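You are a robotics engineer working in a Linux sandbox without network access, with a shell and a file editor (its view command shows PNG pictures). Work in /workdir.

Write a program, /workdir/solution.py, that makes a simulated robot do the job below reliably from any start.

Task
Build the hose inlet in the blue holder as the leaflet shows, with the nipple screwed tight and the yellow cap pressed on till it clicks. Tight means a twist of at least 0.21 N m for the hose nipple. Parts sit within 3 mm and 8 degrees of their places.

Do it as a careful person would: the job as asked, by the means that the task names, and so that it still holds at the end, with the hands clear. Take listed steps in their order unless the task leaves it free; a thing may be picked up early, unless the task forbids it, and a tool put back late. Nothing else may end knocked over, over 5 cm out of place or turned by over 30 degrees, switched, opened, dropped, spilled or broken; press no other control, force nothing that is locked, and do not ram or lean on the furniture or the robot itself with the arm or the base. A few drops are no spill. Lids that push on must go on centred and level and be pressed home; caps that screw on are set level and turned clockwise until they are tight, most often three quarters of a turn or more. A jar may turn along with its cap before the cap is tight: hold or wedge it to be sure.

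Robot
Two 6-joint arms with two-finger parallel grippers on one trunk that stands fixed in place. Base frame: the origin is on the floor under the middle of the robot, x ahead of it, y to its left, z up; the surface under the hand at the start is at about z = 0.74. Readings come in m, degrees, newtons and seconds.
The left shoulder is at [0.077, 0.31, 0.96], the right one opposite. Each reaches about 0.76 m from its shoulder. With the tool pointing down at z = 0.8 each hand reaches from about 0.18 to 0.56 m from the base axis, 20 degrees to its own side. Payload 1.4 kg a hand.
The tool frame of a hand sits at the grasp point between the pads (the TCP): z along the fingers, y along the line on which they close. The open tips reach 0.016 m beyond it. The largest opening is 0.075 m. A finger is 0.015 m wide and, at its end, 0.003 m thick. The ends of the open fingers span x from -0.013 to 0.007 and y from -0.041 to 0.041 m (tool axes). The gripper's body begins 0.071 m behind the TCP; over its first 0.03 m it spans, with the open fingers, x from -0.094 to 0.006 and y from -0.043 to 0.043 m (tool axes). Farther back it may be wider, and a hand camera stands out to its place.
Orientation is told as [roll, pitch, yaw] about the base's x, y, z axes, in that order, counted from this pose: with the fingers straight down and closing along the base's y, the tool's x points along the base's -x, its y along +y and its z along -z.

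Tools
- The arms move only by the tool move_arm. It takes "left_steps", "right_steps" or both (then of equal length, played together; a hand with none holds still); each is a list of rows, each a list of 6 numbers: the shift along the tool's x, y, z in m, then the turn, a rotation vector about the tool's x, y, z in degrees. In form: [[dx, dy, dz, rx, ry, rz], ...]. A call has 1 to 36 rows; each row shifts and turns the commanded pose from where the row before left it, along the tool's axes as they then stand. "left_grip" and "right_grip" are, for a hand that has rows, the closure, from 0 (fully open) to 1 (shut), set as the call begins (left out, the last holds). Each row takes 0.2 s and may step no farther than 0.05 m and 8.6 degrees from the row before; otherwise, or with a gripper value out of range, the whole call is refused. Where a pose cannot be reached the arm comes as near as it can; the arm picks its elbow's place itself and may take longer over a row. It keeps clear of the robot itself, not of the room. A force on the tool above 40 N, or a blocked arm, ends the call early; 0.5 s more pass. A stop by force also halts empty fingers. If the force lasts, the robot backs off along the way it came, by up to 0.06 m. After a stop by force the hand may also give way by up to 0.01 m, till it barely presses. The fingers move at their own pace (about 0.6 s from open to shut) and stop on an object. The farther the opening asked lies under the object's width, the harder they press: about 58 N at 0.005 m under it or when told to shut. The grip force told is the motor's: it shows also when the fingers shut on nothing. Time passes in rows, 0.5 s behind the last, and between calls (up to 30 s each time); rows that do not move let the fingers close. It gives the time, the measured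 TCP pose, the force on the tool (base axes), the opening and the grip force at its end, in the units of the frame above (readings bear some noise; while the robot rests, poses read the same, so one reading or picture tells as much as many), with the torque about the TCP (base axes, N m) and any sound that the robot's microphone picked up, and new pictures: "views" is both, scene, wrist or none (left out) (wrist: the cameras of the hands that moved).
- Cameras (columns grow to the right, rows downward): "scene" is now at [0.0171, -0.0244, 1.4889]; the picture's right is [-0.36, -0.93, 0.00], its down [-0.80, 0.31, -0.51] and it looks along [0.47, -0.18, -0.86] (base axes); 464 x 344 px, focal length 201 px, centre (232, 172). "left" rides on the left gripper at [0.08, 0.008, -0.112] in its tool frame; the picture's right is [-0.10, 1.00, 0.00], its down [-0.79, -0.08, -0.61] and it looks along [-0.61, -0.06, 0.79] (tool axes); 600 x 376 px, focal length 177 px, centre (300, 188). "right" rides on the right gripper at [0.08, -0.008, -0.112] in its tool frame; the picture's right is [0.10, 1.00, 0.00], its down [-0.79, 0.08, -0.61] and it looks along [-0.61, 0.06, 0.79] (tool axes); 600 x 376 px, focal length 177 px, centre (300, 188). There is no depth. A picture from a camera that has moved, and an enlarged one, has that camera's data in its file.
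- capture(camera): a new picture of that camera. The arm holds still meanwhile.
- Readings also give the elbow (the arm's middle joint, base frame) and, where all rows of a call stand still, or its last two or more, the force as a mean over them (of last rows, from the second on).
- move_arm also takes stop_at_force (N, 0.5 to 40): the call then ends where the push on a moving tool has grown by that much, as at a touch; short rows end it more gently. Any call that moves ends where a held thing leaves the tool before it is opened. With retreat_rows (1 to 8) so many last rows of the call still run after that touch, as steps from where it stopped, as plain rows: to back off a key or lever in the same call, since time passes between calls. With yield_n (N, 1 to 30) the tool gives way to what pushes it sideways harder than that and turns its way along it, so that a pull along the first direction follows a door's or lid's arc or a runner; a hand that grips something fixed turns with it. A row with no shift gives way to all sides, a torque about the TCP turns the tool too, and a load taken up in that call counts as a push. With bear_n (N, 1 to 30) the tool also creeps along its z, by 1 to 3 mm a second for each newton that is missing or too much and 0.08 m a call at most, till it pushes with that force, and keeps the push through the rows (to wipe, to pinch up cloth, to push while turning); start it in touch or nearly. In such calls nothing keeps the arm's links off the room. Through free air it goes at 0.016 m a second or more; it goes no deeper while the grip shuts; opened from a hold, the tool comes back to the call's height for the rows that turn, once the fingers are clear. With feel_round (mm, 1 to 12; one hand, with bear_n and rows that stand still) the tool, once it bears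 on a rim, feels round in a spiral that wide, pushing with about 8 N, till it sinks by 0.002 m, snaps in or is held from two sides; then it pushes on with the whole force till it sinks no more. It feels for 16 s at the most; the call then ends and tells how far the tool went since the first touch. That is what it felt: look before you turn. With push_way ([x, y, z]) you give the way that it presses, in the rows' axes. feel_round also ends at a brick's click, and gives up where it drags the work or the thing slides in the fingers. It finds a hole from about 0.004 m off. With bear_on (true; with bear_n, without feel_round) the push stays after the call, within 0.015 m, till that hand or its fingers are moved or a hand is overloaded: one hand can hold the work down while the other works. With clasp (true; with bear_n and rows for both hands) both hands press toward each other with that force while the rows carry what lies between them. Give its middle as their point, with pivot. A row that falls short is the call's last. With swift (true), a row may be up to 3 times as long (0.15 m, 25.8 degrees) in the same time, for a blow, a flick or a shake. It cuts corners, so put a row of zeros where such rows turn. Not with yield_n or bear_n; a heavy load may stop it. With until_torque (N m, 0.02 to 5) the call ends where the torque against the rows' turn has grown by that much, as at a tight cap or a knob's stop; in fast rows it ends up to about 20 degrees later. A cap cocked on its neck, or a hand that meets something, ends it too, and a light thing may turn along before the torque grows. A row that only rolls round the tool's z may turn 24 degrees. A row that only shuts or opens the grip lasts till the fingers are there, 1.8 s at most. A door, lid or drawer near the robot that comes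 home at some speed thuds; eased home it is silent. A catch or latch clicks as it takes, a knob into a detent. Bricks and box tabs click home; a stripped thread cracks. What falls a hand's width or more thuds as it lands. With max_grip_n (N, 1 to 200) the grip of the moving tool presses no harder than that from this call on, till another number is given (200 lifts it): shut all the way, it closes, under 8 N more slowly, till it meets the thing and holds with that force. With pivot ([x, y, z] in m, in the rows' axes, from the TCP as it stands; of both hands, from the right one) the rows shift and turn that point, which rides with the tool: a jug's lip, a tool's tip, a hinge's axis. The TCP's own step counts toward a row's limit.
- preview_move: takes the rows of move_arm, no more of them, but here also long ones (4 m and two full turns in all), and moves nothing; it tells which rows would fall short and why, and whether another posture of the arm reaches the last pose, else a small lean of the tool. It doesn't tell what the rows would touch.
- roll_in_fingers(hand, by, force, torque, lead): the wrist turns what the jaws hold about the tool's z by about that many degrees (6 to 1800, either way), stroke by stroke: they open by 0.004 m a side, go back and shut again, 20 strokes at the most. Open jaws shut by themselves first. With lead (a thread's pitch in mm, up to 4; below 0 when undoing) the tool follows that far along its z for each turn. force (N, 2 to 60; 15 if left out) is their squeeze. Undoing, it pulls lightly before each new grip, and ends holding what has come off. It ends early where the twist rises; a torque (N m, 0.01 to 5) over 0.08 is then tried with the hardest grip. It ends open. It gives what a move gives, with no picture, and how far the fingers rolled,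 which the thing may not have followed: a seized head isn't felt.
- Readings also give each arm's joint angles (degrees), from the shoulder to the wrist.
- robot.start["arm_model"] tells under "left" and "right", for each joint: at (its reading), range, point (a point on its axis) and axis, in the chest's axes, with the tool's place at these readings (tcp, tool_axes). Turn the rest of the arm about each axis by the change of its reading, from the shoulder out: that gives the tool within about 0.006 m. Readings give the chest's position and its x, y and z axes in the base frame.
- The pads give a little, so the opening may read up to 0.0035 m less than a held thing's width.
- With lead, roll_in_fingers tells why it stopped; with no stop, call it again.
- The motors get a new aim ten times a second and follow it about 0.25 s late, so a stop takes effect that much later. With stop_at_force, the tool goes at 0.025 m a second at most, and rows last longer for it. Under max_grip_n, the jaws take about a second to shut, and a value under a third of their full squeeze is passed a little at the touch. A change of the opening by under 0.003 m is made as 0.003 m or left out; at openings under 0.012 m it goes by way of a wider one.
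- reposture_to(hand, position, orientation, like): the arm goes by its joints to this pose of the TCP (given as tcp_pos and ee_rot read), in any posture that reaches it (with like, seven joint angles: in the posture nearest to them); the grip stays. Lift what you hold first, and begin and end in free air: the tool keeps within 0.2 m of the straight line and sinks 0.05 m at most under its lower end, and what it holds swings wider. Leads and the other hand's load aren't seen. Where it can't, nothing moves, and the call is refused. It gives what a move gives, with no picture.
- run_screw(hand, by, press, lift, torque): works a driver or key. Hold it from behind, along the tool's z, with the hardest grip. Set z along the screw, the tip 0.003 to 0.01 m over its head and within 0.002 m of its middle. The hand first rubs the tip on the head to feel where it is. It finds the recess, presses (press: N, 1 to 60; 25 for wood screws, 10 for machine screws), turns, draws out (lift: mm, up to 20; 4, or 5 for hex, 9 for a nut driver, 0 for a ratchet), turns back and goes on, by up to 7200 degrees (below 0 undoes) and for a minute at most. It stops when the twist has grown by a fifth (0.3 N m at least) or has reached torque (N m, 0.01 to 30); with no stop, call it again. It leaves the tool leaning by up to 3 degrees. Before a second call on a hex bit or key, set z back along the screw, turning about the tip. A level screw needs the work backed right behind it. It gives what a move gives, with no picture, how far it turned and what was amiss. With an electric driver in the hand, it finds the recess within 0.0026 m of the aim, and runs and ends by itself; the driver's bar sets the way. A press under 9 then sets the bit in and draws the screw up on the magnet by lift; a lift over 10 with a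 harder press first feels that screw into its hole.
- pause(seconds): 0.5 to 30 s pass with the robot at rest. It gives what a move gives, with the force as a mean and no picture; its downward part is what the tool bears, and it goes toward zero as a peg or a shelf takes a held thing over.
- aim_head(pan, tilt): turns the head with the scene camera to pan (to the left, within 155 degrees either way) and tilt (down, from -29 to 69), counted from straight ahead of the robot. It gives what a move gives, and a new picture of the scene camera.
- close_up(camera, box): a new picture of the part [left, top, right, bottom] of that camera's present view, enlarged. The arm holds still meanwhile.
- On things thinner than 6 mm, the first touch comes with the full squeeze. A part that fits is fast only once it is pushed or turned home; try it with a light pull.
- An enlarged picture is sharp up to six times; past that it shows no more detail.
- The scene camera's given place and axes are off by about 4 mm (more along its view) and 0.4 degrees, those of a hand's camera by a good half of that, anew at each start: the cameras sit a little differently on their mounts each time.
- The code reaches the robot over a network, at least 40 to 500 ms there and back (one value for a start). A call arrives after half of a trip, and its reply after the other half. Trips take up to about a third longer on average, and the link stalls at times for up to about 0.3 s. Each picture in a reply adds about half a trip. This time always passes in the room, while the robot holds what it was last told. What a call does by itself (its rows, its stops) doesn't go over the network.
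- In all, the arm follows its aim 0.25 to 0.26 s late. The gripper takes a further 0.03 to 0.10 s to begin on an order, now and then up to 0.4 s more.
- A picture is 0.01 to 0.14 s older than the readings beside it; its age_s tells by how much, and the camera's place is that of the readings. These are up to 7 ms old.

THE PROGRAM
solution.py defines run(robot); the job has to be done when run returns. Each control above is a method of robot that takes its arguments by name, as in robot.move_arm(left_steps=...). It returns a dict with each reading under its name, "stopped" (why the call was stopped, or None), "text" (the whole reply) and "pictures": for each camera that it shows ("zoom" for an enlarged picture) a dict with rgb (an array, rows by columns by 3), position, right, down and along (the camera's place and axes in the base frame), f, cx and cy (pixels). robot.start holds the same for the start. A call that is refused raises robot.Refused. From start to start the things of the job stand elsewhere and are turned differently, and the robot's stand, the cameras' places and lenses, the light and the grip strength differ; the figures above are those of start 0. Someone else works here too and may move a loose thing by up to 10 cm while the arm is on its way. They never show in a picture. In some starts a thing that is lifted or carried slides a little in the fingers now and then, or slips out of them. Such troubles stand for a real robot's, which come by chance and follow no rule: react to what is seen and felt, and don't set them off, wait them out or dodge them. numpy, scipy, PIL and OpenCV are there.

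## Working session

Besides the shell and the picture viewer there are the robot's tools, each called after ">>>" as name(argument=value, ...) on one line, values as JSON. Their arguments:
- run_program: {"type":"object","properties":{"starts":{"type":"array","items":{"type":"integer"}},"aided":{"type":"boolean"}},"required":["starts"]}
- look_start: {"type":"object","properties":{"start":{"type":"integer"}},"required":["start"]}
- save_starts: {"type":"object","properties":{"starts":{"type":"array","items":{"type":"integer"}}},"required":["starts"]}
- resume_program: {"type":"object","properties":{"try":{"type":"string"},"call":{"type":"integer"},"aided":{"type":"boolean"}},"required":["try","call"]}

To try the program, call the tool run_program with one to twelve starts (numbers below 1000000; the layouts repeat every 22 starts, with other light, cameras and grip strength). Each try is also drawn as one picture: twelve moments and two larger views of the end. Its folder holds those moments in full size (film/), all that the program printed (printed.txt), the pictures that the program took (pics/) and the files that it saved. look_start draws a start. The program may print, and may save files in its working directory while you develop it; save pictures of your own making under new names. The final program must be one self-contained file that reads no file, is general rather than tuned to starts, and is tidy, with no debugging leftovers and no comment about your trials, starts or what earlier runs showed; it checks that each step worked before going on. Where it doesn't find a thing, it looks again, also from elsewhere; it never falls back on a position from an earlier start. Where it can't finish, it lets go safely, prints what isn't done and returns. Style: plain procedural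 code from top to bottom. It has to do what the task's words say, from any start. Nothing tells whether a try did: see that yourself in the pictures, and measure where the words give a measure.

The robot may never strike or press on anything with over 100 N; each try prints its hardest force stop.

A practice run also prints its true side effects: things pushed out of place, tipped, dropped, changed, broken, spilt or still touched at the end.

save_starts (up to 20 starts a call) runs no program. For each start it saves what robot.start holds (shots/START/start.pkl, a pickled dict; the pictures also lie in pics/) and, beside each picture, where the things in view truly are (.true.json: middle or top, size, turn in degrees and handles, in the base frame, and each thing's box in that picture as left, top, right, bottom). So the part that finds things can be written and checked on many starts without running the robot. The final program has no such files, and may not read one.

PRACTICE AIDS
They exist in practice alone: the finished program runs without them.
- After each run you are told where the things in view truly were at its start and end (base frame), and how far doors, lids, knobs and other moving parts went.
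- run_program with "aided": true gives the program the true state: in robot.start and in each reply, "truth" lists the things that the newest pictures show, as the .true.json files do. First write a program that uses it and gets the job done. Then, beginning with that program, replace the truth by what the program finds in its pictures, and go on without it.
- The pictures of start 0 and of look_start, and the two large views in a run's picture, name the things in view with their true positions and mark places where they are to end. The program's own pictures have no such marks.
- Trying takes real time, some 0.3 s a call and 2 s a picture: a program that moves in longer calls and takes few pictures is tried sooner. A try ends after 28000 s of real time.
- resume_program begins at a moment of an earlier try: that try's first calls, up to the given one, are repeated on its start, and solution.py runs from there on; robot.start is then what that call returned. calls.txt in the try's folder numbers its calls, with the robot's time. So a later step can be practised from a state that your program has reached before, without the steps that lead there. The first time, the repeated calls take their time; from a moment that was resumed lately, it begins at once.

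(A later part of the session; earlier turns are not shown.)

```bash
cd /workdir && cat src/70_planning.py src/75_handling.py src/80_assembly.py
```

```text
# ---------------------------------------------------------------- choosing grips
# A grip is the tool's pose in the part's frame. A station is a pose of the part, given as all the
# poses that amount to the same. Where no grip suits both ends, the part is set down on the way.

SPINS = np.arange(0, 360, 15)
HOVER = 0.045
# Where a part may be taken: (height on its axis, width there, whether that is a thin rim).
HOLDS = {'elbow': [(34, 25, False)], 'strainer': [(13.2, 18, True), (4, 12.4, False)], 'gasket': [(1.2, 18, True)],
         'nipple': [(32, 12.7, False), (40, 12.7, False), (16, 30, False), (3, 19.2, False)],
         'cap': [(11, 19, False)]}
SLANTS = np.r_[-180:-60:15, -60:60:5, 60:180:15]
OPENING = 0.013


def grip_pose(height, thin, slant, spin=0):
    pad = (0.9 + 2.7 * np.tanh(wrapped(slant, 180) / 12), 0, 13.2) if thin else (1.0, 0, 10.0)
    return hand_pose((0, 0, height / 1000), spin, slant) @ shift(*-np.array(pad) / 1000)


def grips_for(name):
    """All grips in which the fingers touch the part only where they should: (pose, width, slant, rank)."""
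    grips = []
    for rank, (height, width, thin) in enumerate(HOLDS[name]):
        points = np.vstack([finger_balls(width / 1000 + more)[:, :3] for more in (0.003, OPENING)])
        for slant in SLANTS:
            for spin in SPINS if name == 'elbow' else [0]:
                pose = grip_pose(height, thin, slant, spin)
                if distance_to(name, np.eye(4), carry(pose, points)).min() > 0.001:
                    grips.append((pose, width / 1000, slant, rank))
    return grips


def alike(name, pose):
    """The poses that a round part cannot be told from, one of them with its y axis level."""
    if name == 'elbow':
        return pose[None]
    level = heading(pose[2]) if abs(pose[2, 2]) < 0.9 else 0
    return pose @ turn(Z, level + SPINS)


def backed(tool, distance):
    """The tool drawn off a part: upward, but not along the line on which the fingers close."""
    way = Z - tool[..., 2:3, 1] * tool[..., :3, 1]
    moved = tool.copy()
    moved[..., :3, 3] += distance * way / norm(way, axis=-1, keepdims=True)
    return moved


def grip_costs(hand, name, station, grips, skip, hover=HOVER):
    """For each grip: how awkward it is at this station, and the best tool pose for it."""
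    tools = station[:, None] @ np.array([grip[0] for grip in grips])
    widths = np.broadcast_to([grip[1] for grip in grips], tools.shape[:2])
    cost = np.full(tools.shape[:2], np.inf)
    usable = (abs(tools[..., 2, 1]) < 0.65) & (tools[..., 2, 2] < -0.5)
    usable[usable] = leeway(hand, tools[usable]) > 4
    usable[usable] = np.minimum(leeway(hand, shift(z=hover) @ tools[usable]),
                                leeway(hand, backed(tools[usable], hover))) > 2
    for width in np.unique(widths[usable]):
        chosen = usable & (widths == width)
        poses = tools[chosen]
        room, height = clearance(hand, poses, width + OPENING, skip)
        for above in (0.02, hover):
            room = np.minimum(room, clearance(hand, backed(poses, above), width + OPENING, skip)[0])
        tilt = np.degrees(np.arccos(np.clip(-poses[:, 2, 2], -1, 1)))
        awkward = ((tilt / 40) ** 2 + 6 * poses[:, 2, 1] ** 2
                   + 4 * np.exp(-room / 0.004) + 3 * np.exp(-leeway(hand, poses) / 7))
        for other, pose in S['failed']:
            awkward += 3 * (other == hand) * (norm((poses - pose)[:, :3] * [1, 1, 1, 20], axis=(1, 2)) < 0.5)
        cost[chosen] = np.where((room > 0.001) & (height > (-0.002 if name == 'gasket' else 0)), awkward, np.inf)
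    best = cost.argmin(0), np.arange(len(grips))
    return cost[best] + [0.2 * grip[3] ** 2 for grip in grips], tools[best]


def free_spots(name):
    """Clear places on the bench where a part can be set down: for either hand, and for both."""
    grid = np.array([(x, y, TABLE) for x in np.arange(0.32, 0.49, 0.02) for y in np.arange(-0.4, 0.41, 0.02)])
    room = np.min([distance_to(other, pose, grid + 0.005 * Z) for other, pose in everything().items()
                   if other != name], 0)
    return [grid[np.argmin(norm(grid[:, :2] - (0.37, y), axis=1) - 5 * np.minimum(room, 0.085))]
            for y in (-0.18, 0, 0.18)]


def plan(name, seat):
    """The first move toward the seat (None: toward any free spot).

    Returns the hand, the grip, the tool's pose at the part and the station that the part goes to.
    """
    grips = grips_for(name)
    stations = [alike(name, S['things'][name])]
    if seat is not None:
        stations.append(alike(name, seat))
    rolled = S['things'][name][2, 2] < 0.9
    for spot in free_spots(name):
        for lean in LEANS[name] if rolled else LEANS[name][:1]:
            if lean[2, 2] > -0.5:
                yaws = SPINS[::2] if name == 'elbow' or lean[2, 2] < 0.9 else SPINS[:1]
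                stations += [alike(name, pose) for pose in resting(name, lean, spot, yaws)]
    costs, tools = [], []
    for index, station in enumerate(stations):
        seated = index == 1 and seat is not None
        skip = [name] + list(S['built']) * seated
        results = [grip_costs(hand, name, station, grips, skip, HOVER - 0.01 * seated) for hand in SIDE]
        costs.append(np.concatenate([result[0] for result in results]))
        tools.append(np.concatenate([result[1] for result in results]))
        if seated:
            costs[1] += [seat_cost(hand, name, grip) for hand in SIDE for grip in grips]
            if (costs[0] + costs[1]).min() < 2:
                break
    costs = np.array(costs)
    to_go = np.zeros(len(costs)) if seat is None else np.where(np.arange(len(costs)) == 1, 0, np.inf)
    to_go[0] = np.inf
    for _ in range(3):
        onward = (costs + to_go[:, None]).min(0)
        to_go[1:] = np.minimum(to_go, 2.5 + (costs + onward).min(1))[1:]
    total = costs[0] + costs + to_go[:, None]
    if np.isinf(total.min()):
        return None
    station, choice = np.unravel_index(total.argmin(), total.shape)
    grip = grips[choice % len(grips)]
    trace_plan(name, total.min(), len(costs), station, grip, tools[0][choice], tools[station][choice])
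    return {'hand': list(SIDE)[choice // len(grips)], 'grip': grip[0], 'width': grip[1], 'tool': tools[0][choice],
            'target': tools[station][choice] @ inv(grip[0]), 'seated': station == 1 and seat is not None}


def seat_cost(hand, name, grip):
    """Parts go in best from a hand that is nearly upright, and thin ones must be held by the rim."""
    _, _, slant, rank = grip
    if rank or not -30 <= slant <= 40:
        return np.inf
    return ((slant - 10) / 20) ** 2


# ---------------------------------------------------------------- taking and setting down

POCKET_FLOOR, SOCKET_HEIGHT = 0.02, 0.042
GRIP_FORCE = {'elbow': 30, 'strainer': 10, 'gasket': 8, 'nipple': 40, 'cap': 12}


def about(point, rotation):
    return shift(*point) @ rotation @ shift(*-np.asarray(point))


def best_fit(view, name, guesses, radius, doubt, covers, level=True):
    """Fits the part's outline from the guesses; with a radius, from where they best suit its colours.

    Returns (quality, pose).
    """
    starts = guesses[:1] if radius else guesses
    for colour, solids, _ in SHAPES[name][:2] if radius else []:
        starts = starts + [pose for _, pose in match(view, colour_mask(view, colour, covers), solids,
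                                                     guesses, radius, level)[:3]]
    fits = [fit(view, SHAPES[name], start, doubt(start), covers, reaches)[1::-1]
            for start in starts for reaches in (NARROW, MEDIUM, WIDE[1:])]
    return max(fits, key=lambda result: result[0])


def levelled(name, pose):
    """The pose without the slight lean that a fit leaves in a standing part."""
    if abs(pose[2, 2]) < 0.995:
        return pose
    lean = np.cross(pose[:3, 2], Z) * np.sign(pose[2, 2])
    return about(carry(pose, middle(name)), nudged(np.eye(4), np.r_[0, 0, 0, lean])) @ pose


def locate(hand, name, radius=0.0):
    """Measures a resting part's pose with the hand's camera; tells whether it is about where it was."""
    guess = S['things'][name]
    point = carry(guess, middle(name))
    view = look(hand, point, 2.4 * extent(name) + 2 * radius + 0.01)
    covers = covers_for(view, name, guess)
    guesses = [guess]
    if radius and name in ('elbow', 'nipple'):
        across = np.cross(guess[:3, 2], Z)
        pitches = (0, -12, 12, -24, 24) if name == 'nipple' and norm(across) > 0.5 else (0,)
        guesses = [about(point, turn(Z, yaw) @ turn(across / max(norm(across), 0.5), pitch)) @ guess @ turn(Z, roll)
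                   for yaw in (0, -12, 12) for pitch in pitches for roll in (0, 20, 40)[:3 if name == 'nipple' else 1]]
    quality, pose = best_fit(view, name, guesses, radius, lambda start: doubt_of(name, start, 1.0), covers)
    trace(name, view, SHAPES[name], pose, covers, quality, offset(pose, guess))
    if quality > 0.6:
        S['things'][name] = levelled(name, pose)
    return quality > 0.6


def sight_held(hand, view=None):
    """Measures how the part sits in the fingers; tells whether it is there."""
    name, held = S['held'][hand]
    tool = true_tool(hand)
    guess, pads = tool @ held, tool @ shift(0.001, 0, 0.011)
    point = carry(guess, middle(name))
    view = view or look(hand, point, 2.4 * extent(name) + 0.02)
    covers = covers_for(view, name, guess)

    def doubt(start, scale=1.0):
        slide = doubt_about(start, (2 * scale, 0.3, scale), (0.5, 5 * scale, 1), pads)
        return slide + doubt_about(start, 0, (0, 0, 3), start)

    quality, pose = best_fit(view, name, [guess], 0, lambda start: doubt(start, 0.3), covers)
    if quality < 0.85:
        guesses = [pads @ turn(Y, swing) @ inv(pads) @ guess for swing in (0, -10, 10, -20, 20, -35, 35)]
        moved = best_fit(view, name, guesses, 0.01, doubt, covers, level=False)
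        quality, pose = moved if moved[0] > quality + 0.1 else (quality, pose)
    trace('held ' + name, view, SHAPES[name], pose, covers, quality, offset(inv(pads) @ pose, inv(pads) @ guess))
    if quality > 0.5:
        S['held'][hand] = name, inv(tool) @ pose
    return quality > 0.5


def sight_elbow(hand):
    """Measures how the elbow sits in the pocket, where it has play and can be left leaning."""
    seat = holder_pose() @ shift(z=POCKET_FLOOR)
    last = holder_pose() @ S['built']['elbow']
    view = look(hand, carry(seat, middle('elbow')), 0.085)
    covers = covers_for(view, 'elbow', seat)
    upright = shift(*last[:2, 3], seat[2, 3]) @ turn(Z, heading(last[:3, 0]))
    quality, pose = best_fit(view, 'elbow', [upright, seat], 0,
                             lambda start: doubt_about(start, (0.8, 0.8, 0.1), (0.15, 0.15, 2)), covers)
    leaning = [last] + [seat @ shift(z=0.001) @ turn(axis, 4) for axis in (X, Y, -X, -Y)]
    other = best_fit(view, 'elbow', leaning, 0, lambda start: doubt_about(start, (0.6, 0.6, 0.4), 2.5), covers)
    quality, pose = other if other[0] > quality + 0.12 else (quality, pose)
    trace('built elbow', view, SHAPES['elbow'], pose, covers, quality, offset(inv(holder_pose()) @ pose, np.eye(4)))
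    if quality > 0.55:
        S['built']['elbow'] = inv(holder_pose()) @ pose
    return quality > 0.55


def nearest(name, pose, grip, tool):
    """The tool pose for this grip on the part that is most like the given one."""
    spin = 0
    if name != 'elbow':
        wanted = inv(pose) @ tool @ inv(grip)
        spin = np.degrees(np.arctan2(wanted[1, 0] - wanted[0, 1], wanted[0, 0] + wanted[1, 1]))
    return pose @ turn(Z, spin) @ grip


def holding(hand, width):
    return -0.006 < S['gap'][hand] - width < 0.003


def pick(name, move):
    """Takes the part as planned; tells whether it is in the hand."""
    hand, grip, tool = move['hand'], move['grip'], move['tool']
    for other in SIDE:
        if other != hand:
            park(other)
    if norm(offset(backed(tool, HOVER), true_tool(hand))) > 0.01:
        travel(hand, backed(tool, HOVER))
    set_gap(hand, move['width'] + OPENING)
    if not locate(hand, name, 0.02):
        del S['things'][name]
        return False
    change = offset(nearest(name, S['things'][name], grip, tool), tool)
    if norm(change[:3]) > 0.004 or norm(change[3:]) > np.radians(4):
        return False
    for height, within in ((0.016, 0.002), (0, 0.0007)):
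        tool = nearest(name, S['things'][name], grip, tool)
        settle(hand, backed(tool, height), within, within)
        if height and not locate(hand, name):
            rise(hand, HOVER)
            del S['things'][name]
            return False
    trace_state('at grip', hand, tool)
    set_gap(hand, 0, GRIP_FORCE[name])
    trace_state('gripped', hand, tool)
    rest = S['things'].pop(name)
    held = inv(true_tool(hand)) @ rest
    held[1, 3] -= carry(held, [0, 0, grip[2, 3]])[1]
    S['held'][hand] = name, held
    if holding(hand, move['width']):
        rise(hand, HOVER)
        if holding(hand, move['width']) and sight_held(hand):
            return True
    let_go(hand, move['width'])
    return False


def let_go(hand, width):
    """Opens the fingers and draws the hand off."""
    set_gap(hand, width + OPENING)
    S['held'][hand] = None
    start = true_tool(hand)
    settle(hand, backed(start, 0.015), 0.003, 0.003, 2)
    rise(hand, HOVER - 0.01)


def tool_for(hand, target, like):
    """The tool pose that puts the held part at the target, with its turn about its own axis as planned."""
    name, held = S['held'][hand]
    return nearest(name, target, inv(held), like)


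def set_down(name, move):
    """Carries the part to a spot on the bench and leaves it there."""
    hand = move['hand']
    tool = move['target'] @ move['grip']
    travel(hand, shift(z=0.03) @ tool_for(hand, move['target'], tool))
    if holding(hand, move['width']) and sight_held(hand):
        tool = tool_for(hand, move['target'], tool)
        pose = tool @ S['held'][hand][1]
        tool = shift(z=TABLE - np.vstack(solids_at(name, pose))[:, 2].min()) @ tool
        settle(hand, shift(z=0.005) @ tool, 0.002, 0.002)
        settle(hand, shift(z=-0.002) @ tool, 0.002, 0.001, 3)
        trace_state('down', hand, tool)
        S['things'][name] = tool @ S['held'][hand][1]
    let_go(hand, move['width'])
    if name in S['things'] and not locate(hand, name, 0.02):
        del S['things'][name]


# ---------------------------------------------------------------- putting the parts in

def pocket():
    return holder_pose() @ shift(z=NEST[:, 2].max())


def mouth():
    """The middle of the socket's rim, with z straight up."""
    return shift(*carry(holder_pose() @ S['built']['elbow'], [0, 0, SOCKET_HEIGHT]))


def line_up(move, base, height, across, along):
    """Holds the part at that height over base(), looking and correcting in turn.

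    Returns the tool's pose that has the part at the base, or None if the part cannot be brought there.
    """
    hand = move['hand']
    for _ in range(5):
        if not (holding(hand, move['width']) and sight_holder(hand) and sight_held(hand)):
            return None
        if 'elbow' in S['built'] and 'nipple' not in S['built']:
            sight_elbow(hand)
        tool = tool_for(hand, base(), move['target'] @ move['grip'])
        goal = shift(z=height) @ tool
        if min(leeway(hand, goal), leeway(hand, tool)) < 1.5:
            return None
        trace_state(f'line_up {height}', hand, goal)
        if is_at(hand, goal, across, along):
            break
        settle(hand, goal, 0.7 * across, 0.8 * along)
    return tool if is_at(hand, goal, 2 * across, 2 * along) else None


def below_part(hand):
    """How far the finger tips reach below the foot of the part that they hold."""
    tips = [(x, 0, z) for x, z in ((0.006, 0.016), (-0.004, 0.016), (-0.01, 0.012))]
    return -carry(inv(S['held'][hand][1]), tips)[:, 2].min()
```

```bash
cd /workdir && cat dev/tools.py dev/common.py dev/exp9.py dev/mk.sh; cat runs/022_start0/printed.txt | cut -c1-220 | head -80
```

```text
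# ---- development only
import pickle, sys, time
np.set_printoptions(precision=3, suppress=True, linewidth=200)
MMDEG = np.array([1e3, 1e3, 1e3, 57.3, 57.3, 57.3])
DEV = dict(log=[], n=0, save=True)
def trace(what, view, shape, pose, covers, quality, change=None):
    DEV['n'] += 1
    print(f"  [{DEV['n']}] c{len(DEV['log'])} {what} {view['camera']} q={quality:.2f}", '' if change is None else (change*MMDEG).round(1))
    if not DEV['save']: return
    img = view['rgb'].copy()
    for _, _, places, _ in outline(view, shape, pose, covers):
        for u, v in places: img[int(v), int(u)] = (255, 0, 255)
    cv2.putText(img, f"{DEV['n']} {what} {quality:.2f}", (4, 16), 0, 0.55, (255, 255, 0), 1)
    cv2.imwrite(f"fit_{DEV['n']:03d}.jpg", img[..., ::-1], [cv2.IMWRITE_JPEG_QUALITY, 92])
    DEV.setdefault('fits', []).append(dict(n=DEV['n'], what=what, view=dict(view), pose=pose, covers=list(covers), q=quality, call=len(DEV['log']),
        tool=None if view['camera']=='scene' else true_tool(view['camera']), holder=holder_pose()))
class Log:
    def __init__(s, robot):
        s.r = robot; s.start = robot.start; s.Refused = robot.Refused
    def __getattr__(s, n):
        f = getattr(s.r, n)
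        def g(**k):
            r = f(**k)
            DEV['log'].append((n, k, {a: b for a, b in r.items() if a != 'pictures'}))
            odd = [l for l in r['text'].split('\n') if not l.startswith(('t:', 'left_', 'right_', 'chest', 'head pan')) and 'times; it has' not in l and 'joints allow' not in l]
            if odd or r['stopped']: print(f"  c{len(DEV['log'])} {n}", r['stopped'], odd)
            return r
        return g
def dev_run(robot, main):
    t = time.process_time()
    try: main(Log(robot))
    finally:
        print('cpu', round(time.process_time() - t, 1))
        pickle.dump(dict(log=DEV['log'], fits=DEV.get('fits'), extra=DEV.get('extra'), S={k: v for k, v in S.items() if k != 'robot'}), open('log.pkl', 'wb'))
def trace_plan(name, total, n, station, grip, a, b):
    print(f"  plan {name} cost {total:.1f} st {station}/{n} slant {grip[2]} from {a[:3,3].round(3)} tilt {angle_between(a[:3,2],-Z):.0f} to {b[:3,3].round(3)} tilt {angle_between(b[:3,2],-Z):.0f}")
def trace_state(what, hand, goal):
    r = DEV['log'][-1][2] if 'left_wrist_force' in DEV['log'][-1][2] else [l[2] for l in DEV['log'] if 'left_wrist_force' in l[2]][-1]
    print(f"  c{len(DEV['log'])} {what}: off {(offset(true_tool(hand), goal)*MMDEG).round(1)} lead {(offset(S['aim'][hand], S['read'][hand])*MMDEG).round(1)} F {r[hand+'_wrist_force']} M {r[hand+'_moment']} gap {S['gap'][hand]} grip {r[hand+'_gripper_force']}")
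def save_state(tag):
    pickle.dump({k: v for k, v in S.items() if k != 'robot'}, open(f'state_{tag}.pkl', 'wb')); print('STATE', tag, 'call', len(DEV['log']))
def resume(robot, path):
    S.clear(); S.update(pickle.load(open('/workdir/runs/' + path, 'rb'))); S['robot'] = robot
def begin(robot):
    S.update(robot=robot,held={},things={},built={},failed=[],lens=dict(robot.start['pictures']))
    start_calibration(robot.start)
    for h in SIDE:
        goal=hand_pose((0.2, 0.55 * SIDE[h], 0.97), 45 * SIDE[h])
        play(h,by_joints(h,joints_for(h,S['aim'][h]),joints_for(h,goal),0.04))
    find_fixtures(); survey(['board'],0.55); survey(['elbow','nipple','cap','gasket','strainer'])
    for h in SIDE: calibrate(h)
def fetch(name,seat):
    for k in range(10):
        if name not in S['things']:
            for h in SIDE: park(h)
            survey([name])
        move=plan(name,seat)
        if not pick(name,move): continue
        if move['seated']: return move
        set_down(name,move)
def arc(hand,tool,axis,a,b,press,step=6,**k):
    n=max(1,int(np.ceil(abs(b-a)/step)))
    poses=[as_read(hand,shift(z=-press)@about(axis,turn(Z,t))@tool) for t in np.linspace(a,b,n+1)]
    return play(hand,straight(S['aim'][hand],poses[0])+poses[1:],**k)
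def bring(name,base,dz):
    for k in range(3):
        move=fetch(name,base()@shift(z=dz)); hand=move['hand']
        travel(hand,shift(z=0.02)@tool_for(hand,base(),move['target']@move['grip']))
        if line_up(move,base,0.02,0.004,0.006) is not None: return move,hand
        print('LOST'); let_go(hand,move['width'])
def keep(hand,tag):
    print('overlook',overlook(hand,mouth()[:3,3],70,0.17)); sight_holder(hand); sight_elbow(hand)
    v=look(hand,mouth()[:3,3],0.04); DEV.setdefault('extra',[]).append((tag,v,mouth())); cv2.imwrite(f'socket_{tag}.png',v['rgb'][...,::-1])
def main(robot):
    begin(robot)
    move,hand=bring('elbow',pocket,-0.012)
    tool=line_up(move,pocket,0.004,0.0007,0.002)
    for d in (3,8,14): settle(hand,shift(z=-d/1000)@tool,0.001,0.0015,3); trace_state(f'd{d}',hand,tool)
    let_go(hand,0.025); S['built']['elbow']=shift(z=0.02); keep(hand,'empty')
    move,hand=bring('strainer',mouth,-0.008)
    line_up(move,mouth,0.003,0.0012,0.002)
    line_up(move,mouth,below_part(hand)+0.003,0.0005,0.0014)
    let_go(hand,0.018); keep(hand,'strainer')
    move,hand=bring('gasket',mouth,0.004)
    line_up(move,mouth,below_part(hand)+0.008,0.001,0.002)
    S['move']=move; save_state('gasket_above')
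    line_up(move,mouth,below_part(hand)+0.003,0.0004,0.0014)
    let_go(hand,0.018); keep(hand,'gasket')
    move,hand=bring('nipple',mouth,-0.002)
    tool=line_up(move,mouth,0.004,0.0007,0.002); axis=mouth()[:3,3]
    S['tool']=tool; S['hand']=hand; S['move']=move; save_state('nipple_above')
    for d in (1,3,5,7):
        settle(hand,shift(z=-d/1000)@tool,0.001,0.0005,2); trace_state(f'd{d}',hand,tool)
    sight_held(hand); end=0
    for a in range(0,-90,-15):
        if leeway(hand,about(axis,turn(Z,a-15))@tool)<3: break
        arc(hand,tool,axis,a,a-15,0.008); trace_state(f'a{a-15}',hand,about(axis,turn(Z,a-15))@tool); end=a-15
    S['built']['nipple']=inv(holder_pose())@true_tool(hand)@S['held'][hand][1]
    arc(hand,tool,axis,end,end,0.002)
    set_gap(hand,0.024); S['held'][hand]=None; sight_holder(hand); look(hand,axis,0.08)
    S['end']=end; save_state('nipple_in')
def run(robot): dev_run(robot,main)
cd /workdir; cat src/*.py dev/tools.py > dev/sol.py
  [1] c4 leaflet scene q=1.00 
  [2] c5 holder scene q=0.85 [-2.3 -0.5  0.2 -0.3  0.4  0.2]
  [3] c6 board scene q=0.88 
  [4] c7 elbow scene q=0.88 
  [5] c7 nipple scene q=0.79 
  [6] c8 cap scene q=0.99 
  [7] c8 strainer scene q=0.94 
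  [8] c9 gasket scene q=0.82 
  [9] c12 fingers left q=0.98 [-0.7  0.9  1.6  0.1  0.2 -0.1]
  [10] c13 holder left q=0.97 [-1.8  9.4 -0.8  0.6  1.   0.1]
  [11] c15 holder left q=0.87 [-0.8 -0.5  1.6 -0.2 -0.  -0.1]
  [12] c17 holder left q=0.88 [ 0.8  1.   0.3 -0.  -0.   0.3]
  [13] c19 holder left q=0.76 [-0.2 -1.4 -1.5  0.   0.1 -0.2]
  [14] c21 holder left q=0.94 [-0.8 -0.1 -0.5 -0.1  0.  -0.2]
  [15] c24 fingers right q=0.94 [ 4.1  0.3 -0.9 -0.  -0.1 -0. ]
  [16] c25 holder right q=0.97 [-7.3 -2.1 -4.5 -0.1  3.  -0.3]
  [17] c27 holder right q=0.83 [ 1.4 -0.6  1.3  0.9  0.1 -0.2]
  [18] c29 holder right q=0.81 [-1.   2.2 -0.1  0.1  0.   0.3]
  [19] c31 holder right q=0.96 [-0.8  0.3  1.  -0.2  0.   0.1]
  [20] c33 holder right q=0.97 [ 0.6 -0.8  0.4  0.   0.1 -0.3]
  plan elbow cost 0.6 st 1/2 slant 10 from [ 0.303 -0.147  0.782] tilt 10 to [ 0.502 -0.051  0.804] tilt 10
  [21] c37 elbow right q=0.95 [-2.4  6.2 -0.   0.1  0.   0. ]
  plan elbow cost 0.6 st 1/2 slant 10 from [ 0.301 -0.141  0.782] tilt 10 to [ 0.502 -0.051  0.804] tilt 10
  [22] c40 elbow right q=0.95 [ 0.1  0.1  0.1 -0.   0.   0. ]
  [23] c43 elbow right q=0.94 [ 0.4 -0.5  0.  -0.4 -0.1 -0.1]
  c45 at grip: off [-0.5 -0.   0.4  0.1 -0.   0.1] lead [-0.2 -0.4 -0.7 -0.1  0.3 -0.3] F [-2.2, -1.0, 0.1] M [0.0, 0.0, -0.06] gap 0.038 grip 0.0
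  c46 gripped: off [ 0.3 -0.1 -0.   0.1  0.1 -0.1] lead [-1.  -0.3 -0.3 -0.1  0.2 -0.1] F [-0.3, -0.3, 3.0] M [0.0, 0.02, 0.01] gap 0.025 grip 28.2
  [24] c50 held elbow right q=0.98 [ 0.2  0.1 -0.3 -0.1  0.7 -0. ]
  [25] c52 holder right q=0.95 [ 1.2  1.2  1.  -0.2  0.   0.2]
  [26] c53 held elbow right q=0.96 [-1.2 -0.   0.9 -0.9 -3.3 -4.7]
LOST
  plan elbow cost 0.5 st 1/2 slant 15 from [ 0.5   -0.054  0.816] tilt 15 to [ 0.5   -0.052  0.804] tilt 15
  [27] c81 elbow right q=0.29 [-1.4 -1.5 -0.1 -0.   0.   7.4]
  plan elbow cost 0.5 st 1/2 slant 15 from [ 0.499 -0.054  0.816] tilt 15 to [ 0.5   -0.052  0.804] tilt 15
  [28] c105 elbow right q=0.32 [-1.3 -2.   0.   0.   0.   6.1]
  plan elbow cost 0.5 st 1/2 slant 15 from [ 0.5   -0.054  0.816] tilt 15 to [ 0.5   -0.052  0.804] tilt 15
  [29] c129 elbow right q=0.29 [-1.5 -1.8 -0.1 -0.  -0.   7.2]
  plan elbow cost 0.5 st 1/2 slant 15 from [ 0.5   -0.054  0.816] tilt 15 to [ 0.5   -0.052  0.804] tilt 15
  [30] c153 elbow right q=0.28 [-1.7 -2.  -0.1  0.  -0.   8.4]
  plan elbow cost 0.5 st 1/2 slant 15 from [ 0.499 -0.054  0.816] tilt 15 to [ 0.5   -0.052  0.804] tilt 15
  [31] c177 elbow right q=0.32 [-1.5 -2.  -0.1  0.   0.   6.8]
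  plan elbow cost 0.5 st 1/2 slant 15 from [ 0.5   -0.054  0.816] tilt 15 to [ 0.5   -0.052  0.804] tilt 15
  [32] c201 elbow right q=0.29 [-2.2 -2.  -0.   0.  -0.   8.4]
  plan elbow cost 0.5 st 1/2 slant 15 from [ 0.5   -0.054  0.816] tilt 15 to [ 0.5   -0.052  0.804] tilt 15
  [33] c225 elbow right q=0.29 [-1.6 -1.6 -0.1  0.  -0.   7.2]
  plan elbow cost 0.5 st 1/2 slant 15 from [ 0.5   -0.054  0.816] tilt 15 to [ 0.5   -0.052  0.804] tilt 15
  [34] c249 elbow right q=0.28 [-1.4 -1.6  0.1  0.   0.   6.5]
  plan elbow cost 0.5 st 1/2 slant 15 from [ 0.5   -0.054  0.816] tilt 15 to [ 0.5   -0.052  0.804] tilt 15
  [35] c273 elbow right q=0.28 [-2.1 -1.6 -0.  -0.  -0.   7.7]
  plan elbow cost 0.5 st 1/2 slant 15 from [ 0.499 -0.054  0.816] tilt 15 to [ 0.5   -0.052  0.804] tilt 15
  [36] c297 elbow right q=0.30 [-0.8 -2.2 -0.   0.   0.   6.1]
cpu 23.0
Traceback (most recent call last):
  File "solution.py", line 1390, in run
    def run(robot): dev_run(robot,main)
                    ~~~~~~~^^^^^^^^^^^^
  File "solution.py", line 1319, in dev_run
    try: main(Log(robot))
         ~~~~^^^^^^^^^^^^
  File "solution.py", line 1364, in main
    move,hand=bring('elbow',pocket,-0.012)
              ~~~~~^^^^^^^^^^^^^^^^^^^^^^^
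  File "solution.py", line 1355, in bring
    move=fetch(name,base()@shift(z=dz)); hand=move['hand']
                                              ~~~~^^^^^^^^
TypeError: 'NoneType' object is not subscriptable
```

```bash
cd /workdir && cat mont.py; python mont.py /tmp/a.png 3 0.8 runs/022_start0/fit_02[2-7].jpg
```

```text
import sys
from PIL import Image
def mont(files,out,cols=3,scale=1.0):
    ims=[Image.open(f).convert('RGB') for f in files]
    ims=[i.resize((int(i.width*scale),int(i.height*scale)),Image.LANCZOS) for i in ims]
    w=max(i.width for i in ims);h=max(i.height for i in ims)
    rows=(len(ims)+cols-1)//cols
    M=Image.new('RGB',(w*cols,h*rows))
    for k,i in enumerate(ims): M.paste(i,((k%cols)*w,(k//cols)*h))
    M.save(out)
if __name__=='__main__':
    mont(sys.argv[4:],sys.argv[1],int(sys.argv[2]),float(sys.argv[3]))
```

View /workdir/start0/pics/000_scene.png

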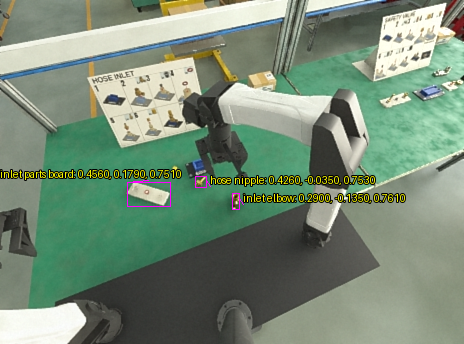

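View /tmp/a.png

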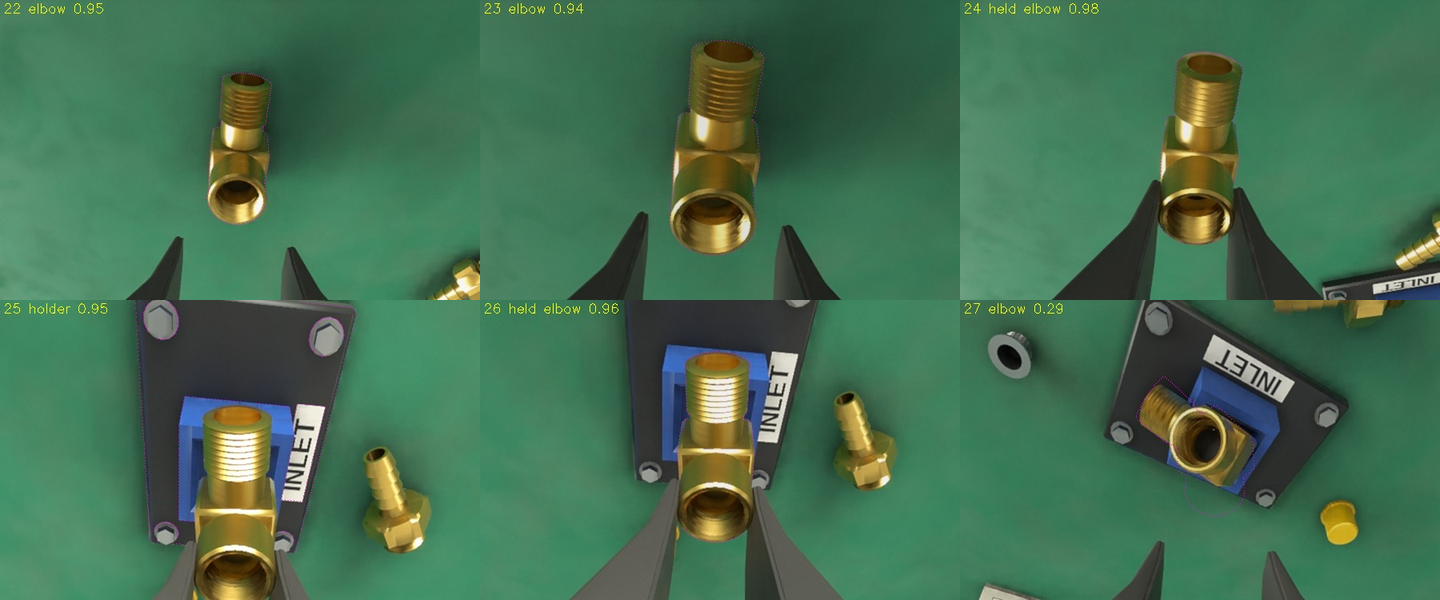

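```bash
cd /workdir && ls runs/021_start1 | grep -v fit_ ; tail -30 runs/021_start1/printed.txt | cut -c1-220; ls runs/019_start1 runs/018_start1 runs/017_start1 | grep -v fit_; cat dev/plantest.py; cat dev/fake.py
```

```text
calls.txt
film
film.png
log.pkl
pics
printed.txt
solution.py
0.47 A tries [ 2.  6.  1. 12. 14.  3. 24. 24.] dip [-0.3  0.4  0.7  1.   3.1  0.2  3.3  2.3] lat 1.9 ang 0.3
0.47 B tries [2. 1. 3. 1. 4. 1. 6. 7.] dip [ 0.  -0.8  1.  -0.9  2.5 -0.3  2.  -0.3] lat 2.0 ang 0.3
0.47 C tries [11.  3.  6. 16.  0. 22. 10.  0.] dip [ 1.1 -0.4 -0.2  1.4 -0.6  1.8  2.   0.3] lat 1.9 ang 0.4
0.47 D tries [ 9.  3.  9.  0. 19.  8.  4.  9.] dip [ 1.1  0.1  3.2 -1.   2.1  2.   0.3  2. ] lat 2.0 ang 0.6
0.53 A tries [ 9.  8.  0. 15. 17.  0.  1.  8.] dip [ 4.6  4.4  0.6  2.9  4.1  0.6 -1.   2.1] lat 2.3 ang 0.4
0.53 B tries [24.  2.  0. 24. 24. 14.  0.  0.] dip [ 2.7 -0.9  0.2  3.   3.1  1.6 -0.1 -0.9] lat 2.6 ang 0.6
0.53 C tries [ 5. 11.  2. 11. 21.  3.  3.  2.] dip [2.2 1.5 0.1 1.6 2.4 0.7 0.7 1.6] lat 1.5 ang 0.4
0.53 D tries [ 9.  6.  1.  2.  0.  5.  0. 11.] dip [ 3.7  0.6  1.   0.8 -0.7  0.7 -0.5  0.7] lat 1.1 ang 0.4
cpu 2.0
runs/017_start1:
calls.txt
film
film.png
log.pkl
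pics
printed.txt
solution.py
state_strainer.pkl
state_strainer_in.pkl

runs/018_start1:
calls.txt
film
film.png
log.pkl
pics
printed.txt
solution.py
state_gasket.pkl
state_gasket_in.pkl
state_nipple_above.pkl

runs/019_start1:
calls.txt
film
film.png
log.pkl
pics
printed.txt
solution.py
state_nipple_in.pkl
import sys; sys.path.insert(0,'dev')
from fake import *
L=pickle.load(open('dev/layouts.pkl','rb'))
seats={'elbow':0.016,'strainer':0.058-0.0115,'gasket':0.059,'nipple':0.056,'cap':0.095}
for n in map(int,sys.argv[1:]) if len(sys.argv)>1 else range(20):
    setup(n); S['things']=dict(L[n]['things']); S['state']=L[n]['state']; print('layout',n)
    for name,z in seats.items():
        for k in range(5):
            t=time.process_time(); p=plan(name,holder_pose()@shift(z=z))
            if p is None: print('  NO PLAN',name); break
            print('     ',p['hand'],round(time.process_time()-t,1),'s')
            S['things'][name]=p['target']
            if p['seated']: break
        S['things'].pop(name); S['built'][name]=shift(z=z)
import sys; sys.path.insert(0,'dev')
from sol import *
import sol
class Fake:
    def __init__(s,n):
        s.D=pickle.load(open(f'dev/mosaic/{n}.pkl','rb')); s.start=s.D['start']; s.n=0
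    def aim_head(s,**k): return s.D['reply']
    def close_up(s,camera,box):
        s.n+=1
        p=s.D['pic']; x0,y0,x1,y1=box; k=min(464/(x1-x0),344/(y1-y0))
        crop=s.D['M'][6*y0:6*y1,6*x0:6*x1]
        rgb=cv2.resize(crop,None,fx=k/6,fy=k/6,interpolation=cv2.INTER_AREA)
        return {'pictures':{'zoom':dict(p,rgb=rgb,f=p['f']*k,cx=(p['cx']-x0)*k,cy=(p['cy']-y0)*k)}}
NAMES={'board':'inlet parts board','elbow':'inlet elbow','nipple':'hose nipple','cap':'dust cap','gasket':'fibre gasket','strainer':'mesh strainer'}
def setup(n):
    r=Fake(n); S.clear(); S.update(robot=r,held={},things={},built={},failed=[],lens=dict(r.start['pictures'])); start_calibration(r.start)
    return r
if __name__=='__main__':
    import os; os.makedirs('/tmp/fk',exist_ok=True)
    out={}
    for n in map(int,sys.argv[1:]) if len(sys.argv)>1 else range(20):
        r=setup(n); Q={}
        def tr(what,view,shape,pose,covers,q,change=None):
            Q[what]=q; img=view['rgb'].copy()
            for _,_,pl,_ in outline(view,shape,pose,covers):
                for u,v in pl: img[int(v),int(u)]=(255,0,255)
            cv2.imwrite(f'/tmp/fk/{n}_{what}.png',img[...,::-1])
        sol.trace=tr
        t=time.process_time(); find_fixtures(); survey(['board'],0.55); survey(list(NAMES)[1:])
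        line=f"{n:2d} pics {r.n} cpu {time.process_time()-t:.1f} leaf {Q['leaflet']:.2f} H {Q['holder']:.2f} {S['state'][:3].round(3)}"
        for k,v in NAMES.items():
            if k not in S['things']: line+=f' | {k} MISSING'; continue
            P=S['things'][k]; e=norm(carry(P,middle(k))-r.D['truth'][v]['centre'])*1000 if v in r.D['truth'] else -1
            line+=f" | {k[:3]} {Q.get(k,0):.2f} {e:.0f}mm {angle_between(P[:3,2],Z):.0f}"
        print(line); out[n]=dict(things=dict(S['things']),state=S['state'].copy())
    if len(out)==20: pickle.dump(out,open('dev/layouts.pkl','wb'))
```

>>> run_program(starts=[1])

```text
start 1: the program crashed; ended at 528 s after 302 calls; force stops 0; side effects: none; picture: runs/023_start1/film.png
truly, at the start (base frame, m): inlet elbow middle [0.436, -0.133, 0.761], turned 6.0 degrees; fibre gasket middle [0.453, 0.225, 0.761], turned -93.0 degrees; hose nipple middle [0.592, 0.094, 0.753], turned 118.0 degrees; dust cap middle [0.329, 0.039, 0.75], turned -76.0 degrees; inlet parts board middle [0.453, 0.225, 0.751], turned -93.0 degrees
truly, at the end (base frame, m): inlet elbow middle [0.458, -0.07, 0.756], turned -27.0 degrees; mesh strainer middle [0.519, 0.075, 0.747], turned -54.0 degrees; fibre gasket middle [0.453, 0.225, 0.761], turned -93.0 degrees; hose nipple middle [0.592, 0.094, 0.753], turned 118.0 degrees; dust cap middle [0.329, 0.039, 0.75], turned -76.0 degrees; leaflet middle [0.748, -0.024, 0.873], turned -93.0 degrees; inlet parts board middle [0.453, 0.225, 0.751], turned -93.0 degrees
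t 21 to [ 0.35  -0.169  0.763] tilt 21
  [24] c86 elbow right q=0.46 [-1.8  1.  -0.   0.   0.  -3. ]
  plan elbow cost 12.1 st 26/146 slant 105 from [ 0.459 -0.055  0.762] tilt 21 to [ 0.35  -0.169  0.763] tilt 21
  [25] c110 elbow right q=0.47 [-1.6  1.4 -0.2  0.  -0.1 -3.3]
  plan elbow cost 12.0 st 26/146 slant 105 from [ 0.459 -0.055  0.763] tilt 21 to [ 0.35  -0.169  0.763] tilt 21
  [26] c134 elbow right q=0.45 [-1.5  0.6 -0.2  0.  -0.1 -3.1]
  plan elbow cost 12.1 st 26/146 slant 105 from [ 0.459 -0.055  0.762] tilt 21 to [ 0.35  -0.169  0.763] tilt 21
  [27] c158 elbow right q=0.48 [-1.6  1.2 -0.2  0.  -0.1 -2.7]
  plan elbow cost 12.0 st 26/146 slant 105 from [ 0.459 -0.055  0.763] tilt 21 to [ 0.35  -0.169  0.763] tilt 21
  [28] c182 elbow right q=0.45 [-1.2  0.6 -0.3  0.1 -0.1 -1.4]
  plan elbow cost 12.0 st 26/146 slant 105 from [ 0.459 -0.055  0.763] tilt 21 to [ 0.35  -0.169  0.763] tilt 21
  [29] c206 elbow right q=0.46 [-1.   0.6 -0.3  0.1 -0.2 -1.6]
  plan elbow cost 12.0 st 26/146 slant 105 from [ 0.459 -0.055  0.763] tilt 21 to [ 0.35  -0.169  0.763] tilt 21
  [30] c230 elbow right q=0.48 [-1.5  1.  -0.2  0.  -0.1 -2.3]
  plan elbow cost 12.1 st 26/146 slant 105 from [ 0.459 -0.055  0.762] tilt 21 to [ 0.35  -0.169  0.763] tilt 21
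  [31] c254 elbow right q=0.47 [-1.5  1.2 -0.  -0.  -0.1 -2.8]
  plan elbow cost 12.0 st 26/146 slant 105 from [ 0.459 -0.055  0.763] tilt 21 to [ 0.35  -0.169  0.763] tilt 21
  [32] c278 elbow right q=0.49 [-1.5  0.9 -0.3  0.1 -0.1 -1.7]
  plan elbow cost 12.0 st 26/146 slant 105 from [ 0.459 -0.055  0.763] tilt 21 to [ 0.35  -0.169  0.763] tilt 21
  [33] c302 elbow right q=0.47 [-1.3  1.3 -0.3  0.  -0.1 -2.4]
cpu 109.6
Traceback (most recent call last):
  File "solution.py", line 1390, in run
    def run(robot): dev_run(robot,main)
                    ~~~~~~~^^^^^^^^^^^^
  File "solution.py", line 1319, in dev_run
    try: main(Log(robot))
         ~~~~^^^^^^^^^^^^
  File "solution.py", line 1364, in main
    move,hand=bring('elbow',pocket,-0.012)
              ~~~~~^^^^^^^^^^^^^^^^^^^^^^^
  File "solution.py", line 1355, in bring
    move=fetch(name,base()@shift(z=dz)); hand=move['hand']
                                              ~~~~^^^^^^^^
TypeError: 'NoneType' object is not subscriptable
```

```bash
cd /workdir && head -45 runs/023_start1/printed.txt | cut -c1-200; cat runs/023_start1/calls.txt | sed -n 34,66p | cut -c1-150; python mont.py /tmp/a.png 3 0.8 runs/023_start1/fit_00[4-8].jpg runs/023_start1/fit_02[1-4].jpg
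```

```text
  [1] c4 leaflet scene q=0.90 
  [2] c5 holder scene q=0.87 [ 2.  -0.7 -4.2  0.2  0.7  0.4]
  [3] c6 board scene q=0.90 
  [4] c7 elbow scene q=0.87 
  [5] c7 cap scene q=0.99 
  [6] c7 strainer scene q=0.92 
  [7] c8 nipple scene q=0.88 
  [8] c9 gasket scene q=0.86 
  [9] c11 fingers left q=0.97 [ 4.6 -1.6 -4.   0.3  0.  -0.1]
  [10] c12 holder left q=0.97 [-0.7 -0.2 -2.5  0.8  1.7 -0.9]
  [11] c14 holder left q=0.99 [-0.8  0.1  2.6 -0.  -0.  -0.4]
  [12] c16 holder left q=0.94 [ 1.2  1.7  1.3 -0.1 -0.   0.6]
  [13] c18 holder left q=0.94 [-1.7  0.3 -1.  -0.   0.4 -0.1]
  [14] c20 holder left q=0.90 [-0.9 -1.  -0.3 -0.   0.1 -0.5]
  [15] c23 fingers right q=0.93 [-1.   1.   4.5 -0.   0.  -0. ]
  [16] c24 holder right q=0.99 [ 1.7  7.2  3.5 -1.3 -2.   2.4]
  [17] c26 holder right q=0.96 [ 0.4 -1.8 -0.2 -0.1  0.1 -0.1]
  [18] c28 holder right q=0.92 [-1.   2.2  0.4  0.2 -0.   0.2]
  [19] c30 holder right q=0.96 [ 1.   0.5  1.7 -0.1 -0.1  0.2]
  [20] c32 holder right q=0.98 [ 0.1 -1.1 -0.3 -0.   0.2 -0.1]
  plan elbow cost 0.2 st 1/2 slant 10 from [ 0.423 -0.132  0.783] tilt 10 to [ 0.45  -0.     0.804] tilt 10
  [21] c36 elbow right q=0.91 [ 1.2 -3.4 -0.8 -0.3  0.1 -0.2]
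  [22] c39 elbow right q=0.86 [ 0.1 -1.5  0.2 -0.4  0.   0.3]
  c49 at grip: off [ 0.1  0.1  0.2 -0.3 -0.1  0. ] lead [ 1.4 -0.8  1.2  0.  -0.3 -0.2] F [3.6, 2.3, -1.1] M [0.02, 0.06, 0.0] gap 0.038 grip 0.1
  c50 gripped: off [ 0.2  0.2  0.7 -0.2 -0.3  0. ] lead [ 1.3 -0.9  0.7  0.  -0.1 -0.1] F [2.8, 1.9, -0.2] M [-0.01, 0.07, 0.01] gap 0.0251 grip 26.5
  [23] c54 held elbow right q=0.81 [-0.8  0.5 -0.1 -0.3 -0.3 -0.3]
  c55 move_arm stopped in row 15 (right hand): the held thing left the tool; the commanded pose is now the measured one ['stopped in row 15 (right hand): the held thing left the tool; the commanded po
LOST
  plan elbow cost 12.0 st 26/146 slant 105 from [ 0.459 -0.055  0.763] tilt 21 to [ 0.35  -0.169  0.763] tilt 21
  [24] c86 elbow right q=0.46 [-1.8  1.  -0.   0.   0.  -3. ]
  plan elbow cost 12.1 st 26/146 slant 105 from [ 0.459 -0.055  0.762] tilt 21 to [ 0.35  -0.169  0.763] tilt 21
  [25] c110 elbow right q=0.47 [-1.6  1.4 -0.2  0.  -0.1 -3.3]
  plan elbow cost 12.0 st 26/146 slant 105 from [ 0.459 -0.055  0.763] tilt 21 to [ 0.35  -0.169  0.763] tilt 21
  [26] c134 elbow right q=0.45 [-1.5  0.6 -0.2  0.  -0.1 -3.1]
  plan elbow cost 12.1 st 26/146 slant 105 from [ 0.459 -0.055  0.762] tilt 21 to [ 0.35  -0.169  0.763] tilt 21
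  [27] c158 elbow right q=0.48 [-1.6  1.2 -0.2  0.  -0.1 -2.7]
  plan elbow cost 12.0 st 26/146 slant 105 from [ 0.459 -0.055  0.763] tilt 21 to [ 0.35  -0.169  0.763] tilt 21
  [28] c182 elbow right q=0.45 [-1.2  0.6 -0.3  0.1 -0.1 -1.4]
  plan elbow cost 12.0 st 26/146 slant 105 from [ 0.459 -0.055  0.763] tilt 21 to [ 0.35  -0.169  0.763] tilt 21
  [29] c206 elbow right q=0.46 [-1.   0.6 -0.3  0.1 -0.2 -1.6]
  plan elbow cost 12.0 st 26/146 slant 105 from [ 0.459 -0.055  0.763] tilt 21 to [ 0.35  -0.169  0.763] tilt 21
  [30] c230 elbow right q=0.48 [-1.5  1.  -0.2  0.  -0.1 -2.3]
  plan elbow cost 12.1 st 26/146 slant 105 from [ 0.459 -0.055  0.762] tilt 21 to [ 0.35  -0.169  0.763] tilt 21
  [31] c254 elbow right q=0.47 [-1.5  1.2 -0.  -0.  -0.1 -2.8]
  plan elbow cost 12.0 st 26/146 slant 105 from [ 0.459 -0.055  0.763] tilt 21 to [ 0.35  -0.169  0.763] tilt 21
34 86.2 s move_arm
35 87.5 s move_arm
36 87.9 s close_up
37 90.6 s move_arm
38 91.9 s move_arm
39 92.3 s close_up
40 94.2 s move_arm
41 95.4 s move_arm
42 96.5 s move_arm
43 97.8 s move_arm
44 99.0 s move_arm
45 100.1 s move_arm
46 101.2 s move_arm
47 102.3 s move_arm
48 103.4 s move_arm
49 104.6 s move_arm
50 106.3 s move_arm
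51 107.7 s move_arm
52 109.0 s move_arm
53 111.5 s move_arm
54 112.0 s close_up
55 117.7 s move_arm
56 119.0 s move_arm
57 120.3 s move_arm
58 121.8 s move_arm
59 123.0 s move_arm
60 124.4 s move_arm
61 126.5 s move_arm
62 134.7 s move_arm
63 136.0 s move_arm
64 136.4 s close_up
65 137.2 s close_up
66 138.0 s close_up
```

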